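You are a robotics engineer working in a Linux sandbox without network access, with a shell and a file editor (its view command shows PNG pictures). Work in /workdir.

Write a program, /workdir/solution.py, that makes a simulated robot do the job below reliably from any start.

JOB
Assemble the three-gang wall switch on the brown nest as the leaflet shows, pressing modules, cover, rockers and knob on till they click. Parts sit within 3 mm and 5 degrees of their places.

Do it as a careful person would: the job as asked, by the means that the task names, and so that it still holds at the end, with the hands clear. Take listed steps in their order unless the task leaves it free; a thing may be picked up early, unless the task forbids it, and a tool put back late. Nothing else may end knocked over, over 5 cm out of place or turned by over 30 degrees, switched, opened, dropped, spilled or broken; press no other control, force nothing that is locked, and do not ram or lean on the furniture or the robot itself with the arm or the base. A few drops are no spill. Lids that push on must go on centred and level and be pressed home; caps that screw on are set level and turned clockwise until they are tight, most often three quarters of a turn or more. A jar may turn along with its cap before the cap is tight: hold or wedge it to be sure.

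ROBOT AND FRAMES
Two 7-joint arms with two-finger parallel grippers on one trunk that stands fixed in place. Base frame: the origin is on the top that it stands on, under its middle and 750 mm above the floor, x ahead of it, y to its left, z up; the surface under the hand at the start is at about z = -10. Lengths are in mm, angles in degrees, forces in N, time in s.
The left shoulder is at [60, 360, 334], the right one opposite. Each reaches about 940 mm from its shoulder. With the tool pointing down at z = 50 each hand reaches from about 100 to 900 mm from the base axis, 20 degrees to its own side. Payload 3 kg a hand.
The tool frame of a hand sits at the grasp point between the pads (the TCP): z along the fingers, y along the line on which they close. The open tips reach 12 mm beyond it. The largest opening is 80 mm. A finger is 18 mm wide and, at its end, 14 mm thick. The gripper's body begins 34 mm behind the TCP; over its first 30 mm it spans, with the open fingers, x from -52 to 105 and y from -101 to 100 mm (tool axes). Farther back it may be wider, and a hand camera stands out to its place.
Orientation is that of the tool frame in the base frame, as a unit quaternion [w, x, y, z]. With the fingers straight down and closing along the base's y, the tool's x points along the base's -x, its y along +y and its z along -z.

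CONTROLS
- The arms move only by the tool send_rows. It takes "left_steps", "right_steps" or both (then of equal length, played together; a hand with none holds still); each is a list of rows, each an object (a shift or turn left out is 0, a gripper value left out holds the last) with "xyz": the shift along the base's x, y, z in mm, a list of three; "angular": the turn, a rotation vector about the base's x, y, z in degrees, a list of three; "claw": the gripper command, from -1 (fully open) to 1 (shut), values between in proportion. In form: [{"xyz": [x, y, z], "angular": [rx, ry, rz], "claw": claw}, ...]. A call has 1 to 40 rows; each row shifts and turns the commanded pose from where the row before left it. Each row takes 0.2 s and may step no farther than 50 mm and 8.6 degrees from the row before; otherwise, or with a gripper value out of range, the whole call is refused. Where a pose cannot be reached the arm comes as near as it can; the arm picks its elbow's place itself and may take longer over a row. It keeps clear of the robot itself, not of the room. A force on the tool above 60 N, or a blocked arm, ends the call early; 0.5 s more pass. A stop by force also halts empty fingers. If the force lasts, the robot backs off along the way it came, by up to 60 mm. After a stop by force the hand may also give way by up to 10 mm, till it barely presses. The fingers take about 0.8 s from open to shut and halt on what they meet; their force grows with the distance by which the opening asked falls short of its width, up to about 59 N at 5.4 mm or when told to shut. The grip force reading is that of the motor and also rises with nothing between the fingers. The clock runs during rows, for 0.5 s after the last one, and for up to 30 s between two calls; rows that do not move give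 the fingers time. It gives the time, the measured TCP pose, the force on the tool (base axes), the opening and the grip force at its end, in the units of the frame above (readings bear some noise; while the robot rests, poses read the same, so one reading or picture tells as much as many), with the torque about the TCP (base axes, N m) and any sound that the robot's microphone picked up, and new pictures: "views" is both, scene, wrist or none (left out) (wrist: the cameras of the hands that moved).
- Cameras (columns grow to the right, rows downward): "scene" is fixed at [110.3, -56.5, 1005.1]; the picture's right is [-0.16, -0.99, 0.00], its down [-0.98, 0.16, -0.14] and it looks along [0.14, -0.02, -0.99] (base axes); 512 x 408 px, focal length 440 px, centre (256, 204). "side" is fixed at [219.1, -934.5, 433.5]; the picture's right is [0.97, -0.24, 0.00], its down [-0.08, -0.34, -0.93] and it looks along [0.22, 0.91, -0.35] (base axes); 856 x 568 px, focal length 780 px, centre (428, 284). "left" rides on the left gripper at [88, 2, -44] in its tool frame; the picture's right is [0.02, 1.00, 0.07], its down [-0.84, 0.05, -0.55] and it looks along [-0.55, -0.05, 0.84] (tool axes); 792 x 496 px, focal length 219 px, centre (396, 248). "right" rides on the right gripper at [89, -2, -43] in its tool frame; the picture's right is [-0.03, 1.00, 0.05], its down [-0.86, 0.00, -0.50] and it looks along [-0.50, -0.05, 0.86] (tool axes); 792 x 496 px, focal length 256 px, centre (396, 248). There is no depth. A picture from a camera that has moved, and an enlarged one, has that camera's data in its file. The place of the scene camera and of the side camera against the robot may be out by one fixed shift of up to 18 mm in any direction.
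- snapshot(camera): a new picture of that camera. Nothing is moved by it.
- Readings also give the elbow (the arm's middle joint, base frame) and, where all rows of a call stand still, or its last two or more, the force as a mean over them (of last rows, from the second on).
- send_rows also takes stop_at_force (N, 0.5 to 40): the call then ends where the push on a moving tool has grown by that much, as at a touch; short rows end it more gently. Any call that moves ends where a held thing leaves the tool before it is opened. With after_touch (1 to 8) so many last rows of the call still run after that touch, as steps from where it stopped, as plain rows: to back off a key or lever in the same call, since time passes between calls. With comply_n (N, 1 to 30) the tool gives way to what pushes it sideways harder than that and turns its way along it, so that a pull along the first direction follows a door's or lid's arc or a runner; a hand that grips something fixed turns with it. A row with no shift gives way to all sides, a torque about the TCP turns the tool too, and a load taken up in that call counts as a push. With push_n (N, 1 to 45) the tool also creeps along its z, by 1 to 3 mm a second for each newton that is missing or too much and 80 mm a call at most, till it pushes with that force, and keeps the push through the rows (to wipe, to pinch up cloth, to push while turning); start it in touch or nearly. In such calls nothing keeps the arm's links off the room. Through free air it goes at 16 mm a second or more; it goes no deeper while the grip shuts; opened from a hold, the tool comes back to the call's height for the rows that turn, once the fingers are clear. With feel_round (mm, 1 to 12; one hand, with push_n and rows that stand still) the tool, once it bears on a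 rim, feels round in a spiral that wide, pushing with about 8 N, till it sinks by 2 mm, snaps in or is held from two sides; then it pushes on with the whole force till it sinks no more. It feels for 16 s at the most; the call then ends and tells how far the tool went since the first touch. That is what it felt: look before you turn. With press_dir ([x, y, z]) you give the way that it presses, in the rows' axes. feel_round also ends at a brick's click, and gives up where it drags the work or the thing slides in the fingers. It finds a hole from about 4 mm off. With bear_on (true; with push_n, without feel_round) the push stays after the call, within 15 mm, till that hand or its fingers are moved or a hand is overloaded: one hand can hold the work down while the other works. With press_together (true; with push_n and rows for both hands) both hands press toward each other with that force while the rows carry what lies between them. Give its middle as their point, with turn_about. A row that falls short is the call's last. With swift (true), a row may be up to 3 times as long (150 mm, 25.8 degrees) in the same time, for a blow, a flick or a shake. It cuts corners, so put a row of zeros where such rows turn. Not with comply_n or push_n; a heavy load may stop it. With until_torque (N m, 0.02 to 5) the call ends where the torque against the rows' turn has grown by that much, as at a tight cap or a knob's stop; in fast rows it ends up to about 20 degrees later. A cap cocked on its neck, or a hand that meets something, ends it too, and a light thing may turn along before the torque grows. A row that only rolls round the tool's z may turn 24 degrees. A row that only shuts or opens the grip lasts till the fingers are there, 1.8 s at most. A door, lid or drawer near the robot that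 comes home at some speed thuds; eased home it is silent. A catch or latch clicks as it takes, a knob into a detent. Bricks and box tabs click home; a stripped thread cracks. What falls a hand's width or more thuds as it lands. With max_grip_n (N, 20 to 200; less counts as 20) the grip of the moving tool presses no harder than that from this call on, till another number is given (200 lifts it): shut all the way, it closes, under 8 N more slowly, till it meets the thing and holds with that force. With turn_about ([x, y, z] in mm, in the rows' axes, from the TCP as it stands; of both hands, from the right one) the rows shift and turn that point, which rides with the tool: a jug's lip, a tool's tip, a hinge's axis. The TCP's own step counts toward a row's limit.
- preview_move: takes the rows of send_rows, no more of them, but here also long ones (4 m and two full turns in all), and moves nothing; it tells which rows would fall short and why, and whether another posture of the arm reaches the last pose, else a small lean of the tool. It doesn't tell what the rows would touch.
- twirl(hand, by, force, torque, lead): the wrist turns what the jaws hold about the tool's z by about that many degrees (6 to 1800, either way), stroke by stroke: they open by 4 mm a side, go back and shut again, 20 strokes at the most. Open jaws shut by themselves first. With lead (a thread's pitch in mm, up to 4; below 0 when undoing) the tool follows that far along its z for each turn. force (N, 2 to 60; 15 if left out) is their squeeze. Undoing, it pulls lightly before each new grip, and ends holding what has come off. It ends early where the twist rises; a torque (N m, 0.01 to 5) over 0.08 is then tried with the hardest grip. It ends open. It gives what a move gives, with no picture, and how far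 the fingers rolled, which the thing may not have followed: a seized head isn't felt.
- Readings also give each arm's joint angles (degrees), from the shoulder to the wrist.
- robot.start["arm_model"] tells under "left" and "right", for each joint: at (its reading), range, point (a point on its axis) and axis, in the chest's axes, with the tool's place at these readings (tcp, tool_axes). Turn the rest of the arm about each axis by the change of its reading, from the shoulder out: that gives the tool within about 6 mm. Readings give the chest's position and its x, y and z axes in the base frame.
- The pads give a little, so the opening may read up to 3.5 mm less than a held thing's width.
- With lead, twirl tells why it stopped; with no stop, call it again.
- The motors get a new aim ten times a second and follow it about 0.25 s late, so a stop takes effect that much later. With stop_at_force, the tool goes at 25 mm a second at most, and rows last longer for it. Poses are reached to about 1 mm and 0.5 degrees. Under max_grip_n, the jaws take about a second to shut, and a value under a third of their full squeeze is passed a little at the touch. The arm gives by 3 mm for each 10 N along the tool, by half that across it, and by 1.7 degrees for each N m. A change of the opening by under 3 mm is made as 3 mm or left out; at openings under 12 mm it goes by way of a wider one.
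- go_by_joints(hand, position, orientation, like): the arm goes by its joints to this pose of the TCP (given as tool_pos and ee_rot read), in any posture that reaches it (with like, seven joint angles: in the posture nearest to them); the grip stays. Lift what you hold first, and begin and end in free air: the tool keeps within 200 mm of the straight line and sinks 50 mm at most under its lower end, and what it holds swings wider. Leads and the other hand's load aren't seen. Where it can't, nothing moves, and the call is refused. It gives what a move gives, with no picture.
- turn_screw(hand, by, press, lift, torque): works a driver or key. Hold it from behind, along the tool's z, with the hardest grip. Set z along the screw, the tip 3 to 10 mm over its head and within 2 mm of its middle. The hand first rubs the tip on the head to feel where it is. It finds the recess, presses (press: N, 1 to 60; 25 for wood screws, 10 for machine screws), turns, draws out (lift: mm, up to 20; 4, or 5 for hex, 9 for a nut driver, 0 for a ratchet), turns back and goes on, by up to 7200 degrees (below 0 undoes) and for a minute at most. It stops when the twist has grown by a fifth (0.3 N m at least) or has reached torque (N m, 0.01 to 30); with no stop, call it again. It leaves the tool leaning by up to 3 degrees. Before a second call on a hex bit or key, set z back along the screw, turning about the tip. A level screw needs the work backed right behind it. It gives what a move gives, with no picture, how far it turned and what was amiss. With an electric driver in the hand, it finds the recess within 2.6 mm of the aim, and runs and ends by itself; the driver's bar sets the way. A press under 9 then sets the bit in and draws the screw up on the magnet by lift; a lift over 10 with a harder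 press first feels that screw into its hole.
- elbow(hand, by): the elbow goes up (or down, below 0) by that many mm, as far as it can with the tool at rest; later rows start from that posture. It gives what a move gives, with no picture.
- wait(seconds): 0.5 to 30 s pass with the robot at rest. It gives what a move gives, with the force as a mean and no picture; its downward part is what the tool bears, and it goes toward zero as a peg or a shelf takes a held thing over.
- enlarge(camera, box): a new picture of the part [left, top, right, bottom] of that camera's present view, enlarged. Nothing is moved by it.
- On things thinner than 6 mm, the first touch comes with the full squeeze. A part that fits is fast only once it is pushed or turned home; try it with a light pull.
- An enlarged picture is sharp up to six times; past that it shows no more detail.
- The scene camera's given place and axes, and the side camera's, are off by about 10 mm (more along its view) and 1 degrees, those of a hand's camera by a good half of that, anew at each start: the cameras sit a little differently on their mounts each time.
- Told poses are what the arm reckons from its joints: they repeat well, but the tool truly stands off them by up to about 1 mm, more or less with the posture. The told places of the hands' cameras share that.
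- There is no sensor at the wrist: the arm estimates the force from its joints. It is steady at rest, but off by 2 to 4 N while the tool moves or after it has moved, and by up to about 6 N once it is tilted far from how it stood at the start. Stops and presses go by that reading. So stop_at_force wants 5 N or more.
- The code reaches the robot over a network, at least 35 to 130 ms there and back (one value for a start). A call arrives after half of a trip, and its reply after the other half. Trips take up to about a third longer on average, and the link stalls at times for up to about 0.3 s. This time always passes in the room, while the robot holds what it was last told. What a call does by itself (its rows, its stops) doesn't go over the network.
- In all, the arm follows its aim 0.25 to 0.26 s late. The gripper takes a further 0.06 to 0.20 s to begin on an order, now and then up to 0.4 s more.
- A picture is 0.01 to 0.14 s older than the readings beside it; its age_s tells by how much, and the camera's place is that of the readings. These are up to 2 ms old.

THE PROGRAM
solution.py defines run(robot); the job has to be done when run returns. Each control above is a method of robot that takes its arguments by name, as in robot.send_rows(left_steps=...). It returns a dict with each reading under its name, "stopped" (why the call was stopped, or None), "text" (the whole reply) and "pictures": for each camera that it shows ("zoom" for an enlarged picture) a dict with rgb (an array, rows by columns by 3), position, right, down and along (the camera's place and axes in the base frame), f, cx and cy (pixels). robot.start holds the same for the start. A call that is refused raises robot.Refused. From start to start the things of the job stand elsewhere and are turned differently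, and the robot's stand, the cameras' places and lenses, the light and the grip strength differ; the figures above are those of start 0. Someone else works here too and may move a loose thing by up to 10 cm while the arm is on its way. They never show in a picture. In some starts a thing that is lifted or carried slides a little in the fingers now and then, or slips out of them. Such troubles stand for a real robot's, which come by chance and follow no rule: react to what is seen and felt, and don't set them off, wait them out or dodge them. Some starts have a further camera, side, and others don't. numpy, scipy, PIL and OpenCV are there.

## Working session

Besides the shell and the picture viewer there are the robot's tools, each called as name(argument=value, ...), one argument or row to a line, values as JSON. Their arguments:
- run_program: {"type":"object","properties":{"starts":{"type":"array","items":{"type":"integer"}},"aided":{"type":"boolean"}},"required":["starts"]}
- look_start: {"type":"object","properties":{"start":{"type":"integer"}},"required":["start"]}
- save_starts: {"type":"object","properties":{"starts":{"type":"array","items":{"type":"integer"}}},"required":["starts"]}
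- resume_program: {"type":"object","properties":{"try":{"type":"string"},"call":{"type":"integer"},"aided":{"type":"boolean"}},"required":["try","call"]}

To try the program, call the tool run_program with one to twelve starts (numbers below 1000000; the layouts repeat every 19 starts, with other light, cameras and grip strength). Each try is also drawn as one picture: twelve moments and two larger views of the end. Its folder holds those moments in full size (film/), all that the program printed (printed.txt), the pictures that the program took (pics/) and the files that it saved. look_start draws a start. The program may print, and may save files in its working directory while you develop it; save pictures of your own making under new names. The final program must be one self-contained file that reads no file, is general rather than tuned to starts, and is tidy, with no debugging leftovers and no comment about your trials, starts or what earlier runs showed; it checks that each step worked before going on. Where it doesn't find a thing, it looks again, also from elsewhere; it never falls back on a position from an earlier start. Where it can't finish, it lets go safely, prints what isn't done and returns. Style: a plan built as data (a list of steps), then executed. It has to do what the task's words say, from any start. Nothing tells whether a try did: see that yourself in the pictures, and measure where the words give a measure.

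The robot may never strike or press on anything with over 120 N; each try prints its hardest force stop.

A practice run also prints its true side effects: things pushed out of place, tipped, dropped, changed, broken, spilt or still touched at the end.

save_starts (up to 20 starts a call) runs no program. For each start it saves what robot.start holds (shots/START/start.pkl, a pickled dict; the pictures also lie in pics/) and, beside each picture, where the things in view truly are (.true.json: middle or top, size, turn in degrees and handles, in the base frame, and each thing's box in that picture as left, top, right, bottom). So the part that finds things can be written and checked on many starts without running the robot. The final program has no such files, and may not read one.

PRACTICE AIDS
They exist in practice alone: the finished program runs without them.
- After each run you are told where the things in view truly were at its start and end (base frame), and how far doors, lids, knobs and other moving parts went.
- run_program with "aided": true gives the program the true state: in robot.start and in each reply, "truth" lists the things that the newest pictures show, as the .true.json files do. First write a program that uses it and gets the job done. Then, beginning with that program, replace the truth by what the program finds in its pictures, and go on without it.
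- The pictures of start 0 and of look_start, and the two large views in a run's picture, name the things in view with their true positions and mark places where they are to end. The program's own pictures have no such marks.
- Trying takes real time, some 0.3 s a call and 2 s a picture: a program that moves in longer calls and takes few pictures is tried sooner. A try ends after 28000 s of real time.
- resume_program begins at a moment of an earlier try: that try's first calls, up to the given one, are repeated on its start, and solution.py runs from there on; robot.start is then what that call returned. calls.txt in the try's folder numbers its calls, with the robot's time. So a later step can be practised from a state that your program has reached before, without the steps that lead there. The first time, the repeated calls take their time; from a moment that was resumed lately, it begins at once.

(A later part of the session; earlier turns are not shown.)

run_program(
  starts=[779000,779002,779004,779006,779010,779014],
)

```text
start 779000: the program ran to its end; ended at 902 s after 708 calls; force stops 0; side effects: none; picture: runs/121_start779000/film.png
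truly, at the start (base frame, mm): grid frame middle [268.0, 83.0, 5.0], turned -84.0 degrees; light switch module middle [226.0, -328.0, 0.0], turned 81.0 degrees; dimmer module middle [471.0, -25.0, 1.0], turned -121.0 degrees; heater switch module middle [538.0, -270.0, 0.0], turned 139.0 degrees; cover frame middle [167.0, -153.0, -5.0], turned 119.0 degrees; white rocker middle [490.0, -249.0, -5.0], turned -18.0 degrees; red rocker middle [437.0, -72.0, -5.0], turned -44.0 degrees; dimmer knob middle [159.0, -267.0, -3.0], turned 29.0 degrees; boxed wall switch middle [651.0, -420.0, 88.0], turned -54.0 degrees; switch leaflet middle [629.0, 33.0, 125.0], turned -82.0 degrees; boxed wall switch middle [653.0, -419.0, 49.0], turned -57.0 degrees; boxed wall switch middle [654.0, -418.0, 10.0], turned -60.0 degrees; switch bench bin middle [625.0, 350.0, 20.0], turned -83.0 degrees
truly, at the end (base frame, mm): grid frame middle [345.0, -80.0, 24.0], turned -84.0 degrees; light switch module middle [344.0, -59.0, 22.0], turned 96.0 degrees; dimmer module middle [345.0, -80.0, 27.0], turned -84.0 degrees; heater switch module middle [348.0, -101.0, 22.0], turned -84.0 degrees; cover frame middle [345.0, -80.0, 28.0], turned 96.0 degrees; white rocker middle [344.0, -59.0, 35.0], turned -84.0 degrees; red rocker middle [348.0, -101.0, 35.0], turned -84.0 degrees; dimmer knob middle [345.0, -80.0, 43.0], turned -49.0 degrees

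start 779002: the program ran to its end; ended at 1375 s after 926 calls; force stops 0; side effects: none; picture: runs/121_start779002/film.png
truly, at the start (base frame, mm): grid frame middle [235.0, 166.0, 7.0], turned -95.0 degrees; light switch module middle [464.0, -96.0, 4.0], turned -48.0 degrees; dimmer module middle [440.0, -320.0, 4.0], turned 154.0 degrees; heater switch module middle [383.0, -50.0, 4.0], turned 165.0 degrees; cover frame middle [375.0, 156.0, -2.0], turned 9.0 degrees; white rocker middle [220.0, -210.0, -3.0], turned 159.0 degrees; red rocker middle [160.0, -57.0, -3.0], turned 92.0 degrees; dimmer knob middle [204.0, -92.0, 0.0], turned 69.0 degrees; boxed wall switch middle [650.0, -406.0, 88.0], turned -41.0 degrees; boxed wall switch middle [651.0, -405.0, 50.0], turned -44.0 degrees; switch leaflet middle [601.0, 22.0, 117.0], turned -87.0 degrees; boxed wall switch middle [652.0, -403.0, 12.0], turned -47.0 degrees; switch bench bin middle [533.0, 394.0, 23.0], turned -43.0 degrees; strip leaflet middle [932.0, 72.0, 117.0], turned 89.0 degrees; strip bench bin middle [874.0, -354.0, 23.0], turned 71.0 degrees
truly, at the end (base frame, mm): grid frame middle [304.0, 5.0, 28.0], turned -88.0 degrees; light switch module middle [303.0, 28.0, 26.0], turned 93.0 degrees; dimmer module middle [304.0, 5.0, 32.0], turned 92.0 degrees; heater switch module middle [305.0, -17.0, 26.0], turned -87.0 degrees; cover frame middle [304.0, 5.0, 32.0], turned 92.0 degrees; white rocker middle [303.0, 28.0, 40.0], turned 93.0 degrees; red rocker middle [305.0, -17.0, 40.0], turned 93.0 degrees; dimmer knob middle [304.0, 5.0, 47.0], turned 71.0 degrees
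dimmer module: it is not where it was; trying again
light module: there is no way to carry it; trying again

start 779004: the program ran to its end; ended at 1037 s after 743 calls; force stops 0; side effects: none; picture: runs/121_start779004/film.png
truly, at the start (base frame, mm): grid frame middle [267.0, 53.0, 14.0], turned -85.0 degrees; light switch module middle [86.0, -87.0, 10.0], turned -115.0 degrees; dimmer module middle [365.0, -9.0, 10.0], turned 1.0 degrees; heater switch module middle [379.0, -259.0, 10.0], turned 87.0 degrees; cover frame middle [387.0, 90.0, 4.0], turned 50.0 degrees; white rocker middle [434.0, -110.0, 4.0], turned -143.0 degrees; red rocker middle [178.0, -157.0, 4.0], turned 137.0 degrees; dimmer knob middle [299.0, -391.0, 6.0], turned 168.0 degrees; switch bench bin middle [561.0, 278.0, 29.0], turned -140.0 degrees; boxed wall switch middle [701.0, -418.0, 90.0], turned -140.0 degrees; boxed wall switch middle [702.0, -420.0, 54.0], turned -143.0 degrees; switch leaflet middle [629.0, -59.0, 132.0], turned -90.0 degrees; boxed wall switch middle [703.0, -422.0, 17.0], turned -146.0 degrees; switch bench bin middle [570.0, 505.0, 29.0], turned -73.0 degrees
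truly, at the end (base frame, mm): grid frame middle [343.0, -111.0, 35.0], turned -85.0 degrees; light switch module middle [341.0, -89.0, 33.0], turned 95.0 degrees; dimmer module middle [343.0, -111.0, 38.0], turned -85.0 degrees; heater switch module middle [345.0, -134.0, 33.0], turned -85.0 degrees; cover frame middle [343.0, -111.0, 39.0], turned 95.0 degrees; white rocker middle [341.0, -89.0, 46.0], turned -85.0 degrees; red rocker middle [345.0, -134.0, 46.0], turned 95.0 degrees; dimmer knob middle [343.0, -111.0, 54.0], turned 151.0 degrees
grid frame: stopped in row 3 (left hand): the held thing left the tool; the commanded pose is now the measured one; trying again
heater module: there is no way to carry it; trying again

start 779006: the program ran to its end; ended at 796 s after 585 calls; force stops 0; side effects: none; picture: runs/121_start779006/film.png
truly, at the start (base frame, mm): grid frame middle [207.0, 181.0, 5.0], turned -84.0 degrees; light switch module middle [180.0, -111.0, 1.0], turned -88.0 degrees; dimmer module middle [394.0, -204.0, 1.0], turned -23.0 degrees; heater switch module middle [249.0, -358.0, 1.0], turned 154.0 degrees; cover frame middle [356.0, 150.0, -4.0], turned -169.0 degrees; white rocker middle [307.0, -266.0, -5.0], turned 148.0 degrees; red rocker middle [79.0, -187.0, -5.0], turned 9.0 degrees; dimmer knob middle [172.0, 18.0, -3.0], turned -74.0 degrees; switch leaflet middle [557.0, -55.0, 125.0], turned -93.0 degrees; switch bench bin middle [606.0, 342.0, 20.0], turned -100.0 degrees; boxed wall switch middle [602.0, -418.0, 85.0], turned -112.0 degrees; boxed wall switch middle [604.0, -419.0, 47.0], turned -115.0 degrees; boxed wall switch middle [606.0, -420.0, 9.0], turned -118.0 degrees;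 switch bench bin middle [598.0, 602.0, 20.0], turned -86.0 degrees
truly, at the end (base frame, mm): grid frame middle [274.0, 5.0, 26.0], turned -90.0 degrees; light switch module middle [275.0, 27.0, 24.0], turned 90.0 degrees; dimmer module middle [275.0, 4.0, 30.0], turned 90.0 degrees; heater switch module middle [275.0, -18.0, 24.0], turned 90.0 degrees; cover frame middle [274.0, 5.0, 30.0], turned -90.0 degrees; white rocker middle [275.0, 27.0, 38.0], turned 90.0 degrees; red rocker middle [275.0, -18.0, 38.0], turned 90.0 degrees; dimmer knob middle [275.0, 4.0, 46.0], turned -15.0 degrees

start 779010: the program ran to its end; ended at 1101 s after 807 calls; force stops 0; side effects: none; picture: runs/121_start779010/film.png
truly, at the start (base frame, mm): grid frame middle [261.0, 87.0, 8.0], turned -92.0 degrees; heater switch module middle [406.0, -258.0, 4.0], turned -28.0 degrees; dimmer module middle [288.0, -179.0, 4.0], turned 41.0 degrees; light switch module middle [241.0, -71.0, 4.0], turned 96.0 degrees; cover frame middle [168.0, 20.0, -1.0], turned -130.0 degrees; white rocker middle [366.0, -421.0, -2.0], turned 62.0 degrees; red rocker middle [290.0, -350.0, -2.0], turned -8.0 degrees; dimmer knob middle [121.0, -151.0, 0.0], turned -142.0 degrees; boxed wall switch middle [642.0, -512.0, 90.0], turned -148.0 degrees; switch leaflet middle [568.0, -142.0, 132.0], turned -96.0 degrees; boxed wall switch middle [643.0, -514.0, 51.0], turned -151.0 degrees; boxed wall switch middle [644.0, -515.0, 13.0], turned -154.0 degrees; switch bench bin middle [600.0, 278.0, 24.0], turned -89.0 degrees
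truly, at the end (base frame, mm): grid frame middle [313.0, -85.0, 29.0], turned -92.0 degrees; heater switch module middle [314.0, -63.0, 27.0], turned 88.0 degrees; dimmer module middle [314.0, -85.0, 32.0], turned -92.0 degrees; light switch module middle [313.0, -107.0, 27.0], turned -93.0 degrees; cover frame middle [313.0, -85.0, 33.0], turned -92.0 degrees; white rocker middle [314.0, -63.0, 40.0], turned 88.0 degrees; red rocker middle [313.0, -107.0, 40.0], turned -93.0 degrees; dimmer knob middle [313.0, -85.0, 48.0], turned -144.0 degrees
dimmer module: stopped in row 3 (left hand): the held thing left the tool; the commanded pose is now the measured one; trying again
dimmer module: it is not where it was; trying again
heater module: stopped (right hand): the held thing left the tool; the commanded pose is now the measured one; trying again
cover frame: stopped (right hand): the held thing left the tool; the commanded pose is now the measured one; trying again

start 779014: the program ran to its end; ended at 1291 s after 854 calls; force stops 0; side effects: none; picture: runs/121_start779014/film.png
truly, at the start (base frame, mm): grid frame middle [252.0, -121.0, 13.0], turned -96.0 degrees; light switch module middle [212.0, -237.0, 9.0], turned -31.0 degrees; dimmer module middle [365.0, -656.0, 9.0], turned -161.0 degrees; heater switch module middle [151.0, -248.0, 9.0], turned -72.0 degrees; cover frame middle [113.0, -145.0, 4.0], turned 3.0 degrees; white rocker middle [117.0, -494.0, 3.0], turned -118.0 degrees; red rocker middle [162.0, -645.0, 3.0], turned -83.0 degrees; dimmer knob middle [159.0, -398.0, 5.0], turned 67.0 degrees; switch bench bin middle [614.0, 93.0, 28.0], turned -73.0 degrees; switch leaflet middle [440.0, -354.0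, 128.0], turned -105.0 degrees
truly, at the end (base frame, mm): grid frame middle [293.0, -296.0, 34.0], turned -96.0 degrees; light switch module middle [296.0, -274.0, 32.0], turned -96.0 degrees; dimmer module middle [293.0, -296.0, 37.0], turned 84.0 degrees; heater switch module middle [291.0, -318.0, 32.0], turned 84.0 degrees; cover frame middle [293.0, -296.0, 38.0], turned 84.0 degrees; white rocker middle [296.0, -274.0, 45.0], turned 84.0 degrees; red rocker middle [291.0, -318.0, 45.0], turned -96.0 degrees; dimmer knob middle [293.0, -296.0, 53.0], turned -149.0 degrees; boxed wall switch middle [528.0, -678.0, 97.0], turned -120.0 degrees; boxed wall switch middle [530.0, -679.0, 58.0], turned -123.0 degrees; switch leaflet middle [440.0, -354.0, 128.0], turned -105.0 degrees
```

```bash
cd /workdir; md5sum solution.py final_v5.py
```

```text
c86c7591833698b17566b1c5863031f4  solution.py
c86c7591833698b17566b1c5863031f4  final_v5.py
```

run_program(
  starts=[779001,779007,779009,779013,779015,779018],
)

```text
start 779001: the program ran to its end; ended at 825 s after 643 calls; force stops 0; side effects: none; picture: runs/122_start779001/film.png
truly, at the start (base frame, mm): grid frame middle [264.0, 208.0, 6.0], turned -87.0 degrees; light switch module middle [301.0, -232.0, 2.0], turned -170.0 degrees; dimmer module middle [531.0, -249.0, 2.0], turned 7.0 degrees; heater switch module middle [172.0, -296.0, 2.0], turned -30.0 degrees; cover frame middle [174.0, 33.0, -3.0], turned -50.0 degrees; white rocker middle [270.0, -68.0, -4.0], turned -19.0 degrees; red rocker middle [108.0, -131.0, -4.0], turned -78.0 degrees; dimmer knob middle [438.0, -195.0, -2.0], turned 125.0 degrees; boxed wall switch middle [691.0, -330.0, 90.0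], turned -129.0 degrees; boxed wall switch middle [693.0, -331.0, 50.0], turned -132.0 degrees; boxed wall switch middle [695.0, -333.0, 11.0], turned -135.0 degrees; switch leaflet middle [569.0, 30.0, 123.0], turned -89.0 degrees; switch bench bin middle [605.0, 427.0, 22.0], turned -71.0 degrees; strip bench bin middle [960.0, -312.0, 22.0], turned 81.0 degrees
truly, at the end (base frame, mm): grid frame middle [334.0, 42.0, 26.0], turned -87.0 degrees; light switch module middle [333.0, 63.0, 24.0], turned 93.0 degrees; dimmer module middle [334.0, 41.0, 29.0], turned 93.0 degrees; heater switch module middle [335.0, 20.0, 24.0], turned -87.0 degrees; cover frame middle [334.0, 42.0, 29.0], turned -87.0 degrees; white rocker middle [333.0, 63.0, 37.0], turned 93.0 degrees; red rocker middle [335.0, 20.0, 37.0], turned -87.0 degrees; dimmer knob middle [334.0, 41.0, 44.0], turned 126.0 degrees

start 779007: the program ran to its end; ended at 1084 s after 737 calls; force stops 0; side effects: none; picture: runs/122_start779007/film.png
truly, at the start (base frame, mm): grid frame middle [284.0, 61.0, 13.0], turned -96.0 degrees; light switch module middle [420.0, -28.0, 9.0], turned 10.0 degrees; dimmer module middle [331.0, -298.0, 9.0], turned -157.0 degrees; heater switch module middle [220.0, -386.0, 9.0], turned -112.0 degrees; cover frame middle [416.0, 76.0, 4.0], turned -65.0 degrees; white rocker middle [238.0, -259.0, 3.0], turned -86.0 degrees; red rocker middle [296.0, -445.0, 3.0], turned 115.0 degrees; dimmer knob middle [151.0, -204.0, 5.0], turned 14.0 degrees; switch leaflet middle [615.0, -137.0, 140.0], turned -94.0 degrees; boxed wall switch middle [564.0, -558.0, 91.0], turned -145.0 degrees; boxed wall switch middle [565.0, -560.0, 54.0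], turned -148.0 degrees; boxed wall switch middle [566.0, -561.0, 17.0], turned -151.0 degrees; switch bench bin middle [661.0, 272.0, 29.0], turned -79.0 degrees
truly, at the end (base frame, mm): grid frame middle [326.0, -115.0, 34.0], turned -96.0 degrees; light switch module middle [328.0, -93.0, 33.0], turned 84.0 degrees; dimmer module middle [326.0, -115.0, 37.0], turned 84.0 degrees; heater switch module middle [324.0, -137.0, 32.0], turned 84.0 degrees; cover frame middle [326.0, -115.0, 38.0], turned -96.0 degrees; white rocker middle [328.0, -93.0, 46.0], turned -96.0 degrees; red rocker middle [324.0, -137.0, 46.0], turned 84.0 degrees; dimmer knob middle [326.0, -115.0, 53.0], turned 38.0 degrees; boxed wall switch middle [564.0, -558.0, 91.0], turned -145.0 degrees
heater module: there is no way to carry it; trying again
heater module: there is no way to carry it; trying again
heater module: there is no way to carry it; trying again
red rocker: stopped (right hand): the held thing left the tool; the commanded pose is now the measured one; trying again

start 779009: the program ran to its end; ended at 862 s after 688 calls; force stops 0; side effects: none; picture: runs/122_start779009/film.png
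truly, at the start (base frame, mm): grid frame middle [270.0, 188.0, 9.0], turned -84.0 degrees; light switch module middle [134.0, -180.0, 5.0], turned 86.0 degrees; dimmer module middle [312.0, -180.0, 5.0], turned 7.0 degrees; heater switch module middle [502.0, -274.0, 5.0], turned -20.0 degrees; cover frame middle [388.0, 194.0, 0.0], turned -44.0 degrees; white rocker middle [281.0, -294.0, -1.0], turned 62.0 degrees; red rocker middle [270.0, 2.0, -1.0], turned 164.0 degrees; dimmer knob middle [375.0, -79.0, 1.0], turned 3.0 degrees; switch bench bin middle [582.0, 433.0, 24.0], turned -29.0 degrees; boxed wall switch middle [688.0, -254.0, 91.0], turned -87.0 degrees; boxed wall switch middle [690.0, -254.0, 52.0], turned -90.0 degrees; switch leaflet middle [649.0, 56.0, 117.0], turned -81.0 degrees; boxed wall switch middle [692.0, -254.0, 14.0], turned -93.0 degrees; switch bench bin middle [600.0, 658.0, 24.0], turned -80.0 degrees
truly, at the end (base frame, mm): grid frame middle [349.0, 26.0, 30.0], turned -84.0 degrees; light switch module middle [347.0, 48.0, 28.0], turned 97.0 degrees; dimmer module middle [349.0, 26.0, 33.0], turned -83.0 degrees; heater switch module middle [352.0, 3.0, 28.0], turned -83.0 degrees; cover frame middle [349.0, 26.0, 34.0], turned -84.0 degrees; white rocker middle [347.0, 48.0, 41.0], turned 97.0 degrees; red rocker middle [352.0, 3.0, 41.0], turned 97.0 degrees; dimmer knob middle [349.0, 25.0, 49.0], turned -3.0 degrees

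start 779013: the program ran to its end; ended at 925 s after 682 calls; force stops 0; side effects: none; picture: runs/122_start779013/film.png
truly, at the start (base frame, mm): grid frame middle [286.0, 156.0, 10.0], turned -90.0 degrees; light switch module middle [372.0, -311.0, 6.0], turned -39.0 degrees; dimmer module middle [240.0, -113.0, 7.0], turned 46.0 degrees; heater switch module middle [149.0, 141.0, 6.0], turned -162.0 degrees; cover frame middle [427.0, 142.0, 1.0], turned -102.0 degrees; white rocker middle [397.0, -178.0, 0.0], turned 108.0 degrees; red rocker middle [184.0, -13.0, 0.0], turned -34.0 degrees; dimmer knob middle [249.0, -264.0, 3.0], turned 102.0 degrees; switch bench bin middle [590.0, 381.0, 26.0], turned -109.0 degrees; switch leaflet middle [639.0, 44.0, 119.0], turned -94.0 degrees; boxed wall switch middle [646.0, -346.0, 86.0], turned -72.0 degrees; boxed wall switch middle [647.0, -345.0, 50.0], turned -75.0 degrees; boxed wall switch middle [649.0, -345.0, 14.0], turned -78.0 degrees; switch bench bin middle [647.0, 585.0, 26.0], turned -77.0 degrees
truly, at the end (base frame, mm): grid frame middle [345.0, -15.0, 31.0], turned -90.0 degrees; light switch module middle [345.0, 8.0, 30.0], turned 90.0 degrees; dimmer module middle [345.0, -15.0, 36.0], turned -90.0 degrees; heater switch module middle [345.0, -37.0, 30.0], turned -90.0 degrees; cover frame middle [345.0, -15.0, 35.0], turned -90.0 degrees; white rocker middle [345.0, 8.0, 43.0], turned 90.0 degrees; red rocker middle [346.0, -37.0, 44.0], turned -90.0 degrees; dimmer knob middle [346.0, -15.0, 52.0], turned 109.0 degrees
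light module: it is not where it was; trying again

start 779015: the program ran to its end; ended at 928 s after 699 calls; force stops 0; side effects: none; picture: runs/122_start779015/film.png
truly, at the start (base frame, mm): grid frame middle [192.0, 179.0, 6.0], turned -96.0 degrees; light switch module middle [156.0, -11.0, 3.0], turned -109.0 degrees; dimmer module middle [276.0, -81.0, 3.0], turned 109.0 degrees; heater switch module middle [239.0, -140.0, 3.0], turned 80.0 degrees; cover frame middle [354.0, 229.0, -3.0], turned 107.0 degrees; white rocker middle [386.0, 23.0, -4.0], turned 161.0 degrees; red rocker middle [371.0, -157.0, -4.0], turned -2.0 degrees; dimmer knob middle [280.0, -297.0, -1.0], turned 21.0 degrees; boxed wall switch middle [604.0, -372.0, 88.0], turned -121.0 degrees; switch bench bin middle [577.0, 430.0, 22.0], turned -73.0 degrees; boxed wall switch middle [606.0, -373.0, 49.0], turned -124.0 degrees; boxed wall switch middle [608.0, -374.0, 11.0], turned -127.0 degrees; switch leaflet middle [545.0, 74.0, 133.0], turned -87.0 degrees; strip bench bin middle [852.0, -323.0, 22.0], turned 120.0 degrees; switch bench bin middle [535.0, 645.0, 22.0], turned -79.0 degrees; strip leaflet middle [867.0, 80.0, 133.0], turned 100.0 degrees
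truly, at the end (base frame, mm): grid frame middle [265.0, 12.0, 28.0], turned -88.0 degrees; light switch module middle [264.0, 35.0, 26.0], turned 92.0 degrees; dimmer module middle [265.0, 12.0, 31.0], turned -88.0 degrees; heater switch module middle [266.0, -11.0, 26.0], turned -88.0 degrees; cover frame middle [265.0, 12.0, 32.0], turned 92.0 degrees; white rocker middle [264.0, 35.0, 40.0], turned 92.0 degrees; red rocker middle [266.0, -11.0, 40.0], turned 92.0 degrees; dimmer knob middle [265.0, 12.0, 48.0], turned 25.0 degrees
dimmer module: stopped (right hand): the held thing left the tool; the commanded pose is now the measured one; trying again
red rocker: stopped (right hand): the held thing left the tool; the commanded pose is now the measured one; trying again

start 779018: the program ran to its end; ended at 928 s after 657 calls; force stops 0; side effects: none; picture: runs/122_start779018/film.png
truly, at the start (base frame, mm): grid frame middle [281.0, 49.0, 5.0], turned -90.0 degrees; light switch module middle [324.0, -378.0, 1.0], turned 157.0 degrees; dimmer module middle [458.0, -177.0, 1.0], turned -32.0 degrees; heater switch module middle [333.0, -246.0, 1.0], turned -55.0 degrees; cover frame middle [417.0, 107.0, -4.0], turned -7.0 degrees; white rocker middle [145.0, -155.0, -5.0], turned -143.0 degrees; red rocker middle [219.0, -107.0, -5.0], turned -178.0 degrees; dimmer knob middle [440.0, -253.0, -3.0], turned 93.0 degrees; switch bench bin middle [603.0, 285.0, 20.0], turned -34.0 degrees; boxed wall switch middle [642.0, -521.0, 90.0], turned -34.0 degrees; switch leaflet middle [616.0, -176.0, 128.0], turned -93.0 degrees; boxed wall switch middle [643.0, -519.0, 50.0], turned -37.0 degrees; switch bench bin middle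 [672.0, 488.0, 20.0], turned -84.0 degrees; boxed wall switch middle [644.0, -517.0, 10.0], turned -40.0 degrees
truly, at the end (base frame, mm): grid frame middle [340.0, -121.0, 26.0], turned -90.0 degrees; light switch module middle [341.0, -98.0, 24.0], turned 90.0 degrees; dimmer module middle [341.0, -120.0, 29.0], turned -90.0 degrees; heater switch module middle [341.0, -143.0, 24.0], turned -90.0 degrees; cover frame middle [340.0, -121.0, 30.0], turned -90.0 degrees; white rocker middle [341.0, -98.0, 37.0], turned -90.0 degrees; red rocker middle [341.0, -143.0, 37.0], turned -90.0 degrees; dimmer knob middle [341.0, -120.0, 45.0], turned 93.0 degrees
dimmer module: it is not where it was; trying again
dimmer module: stopped (right hand): the held thing left the tool; the commanded pose is now the measured one; trying again
```

View /workdir/runs/121_start779010/film.png

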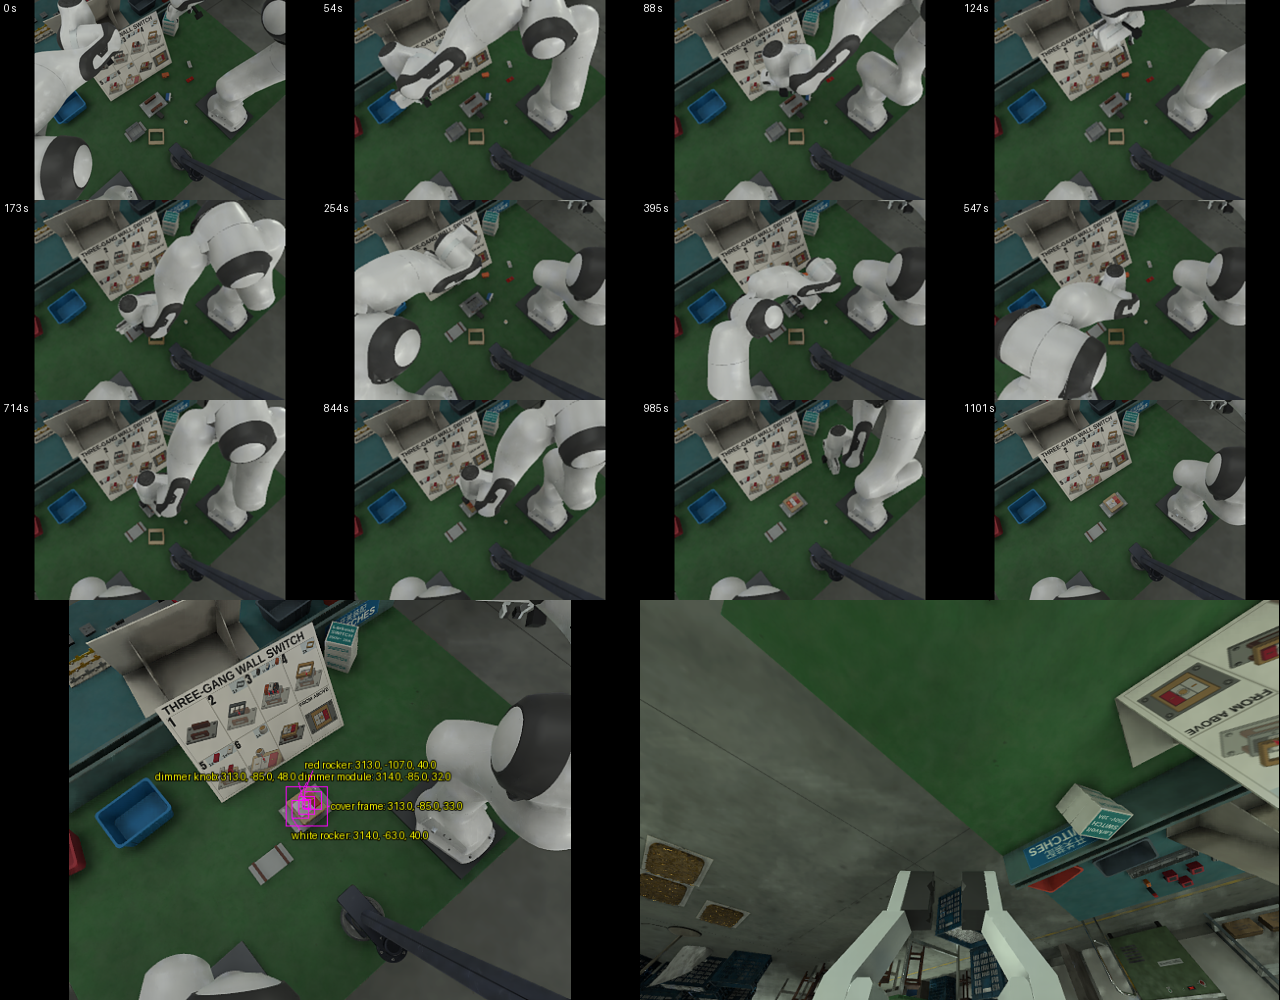

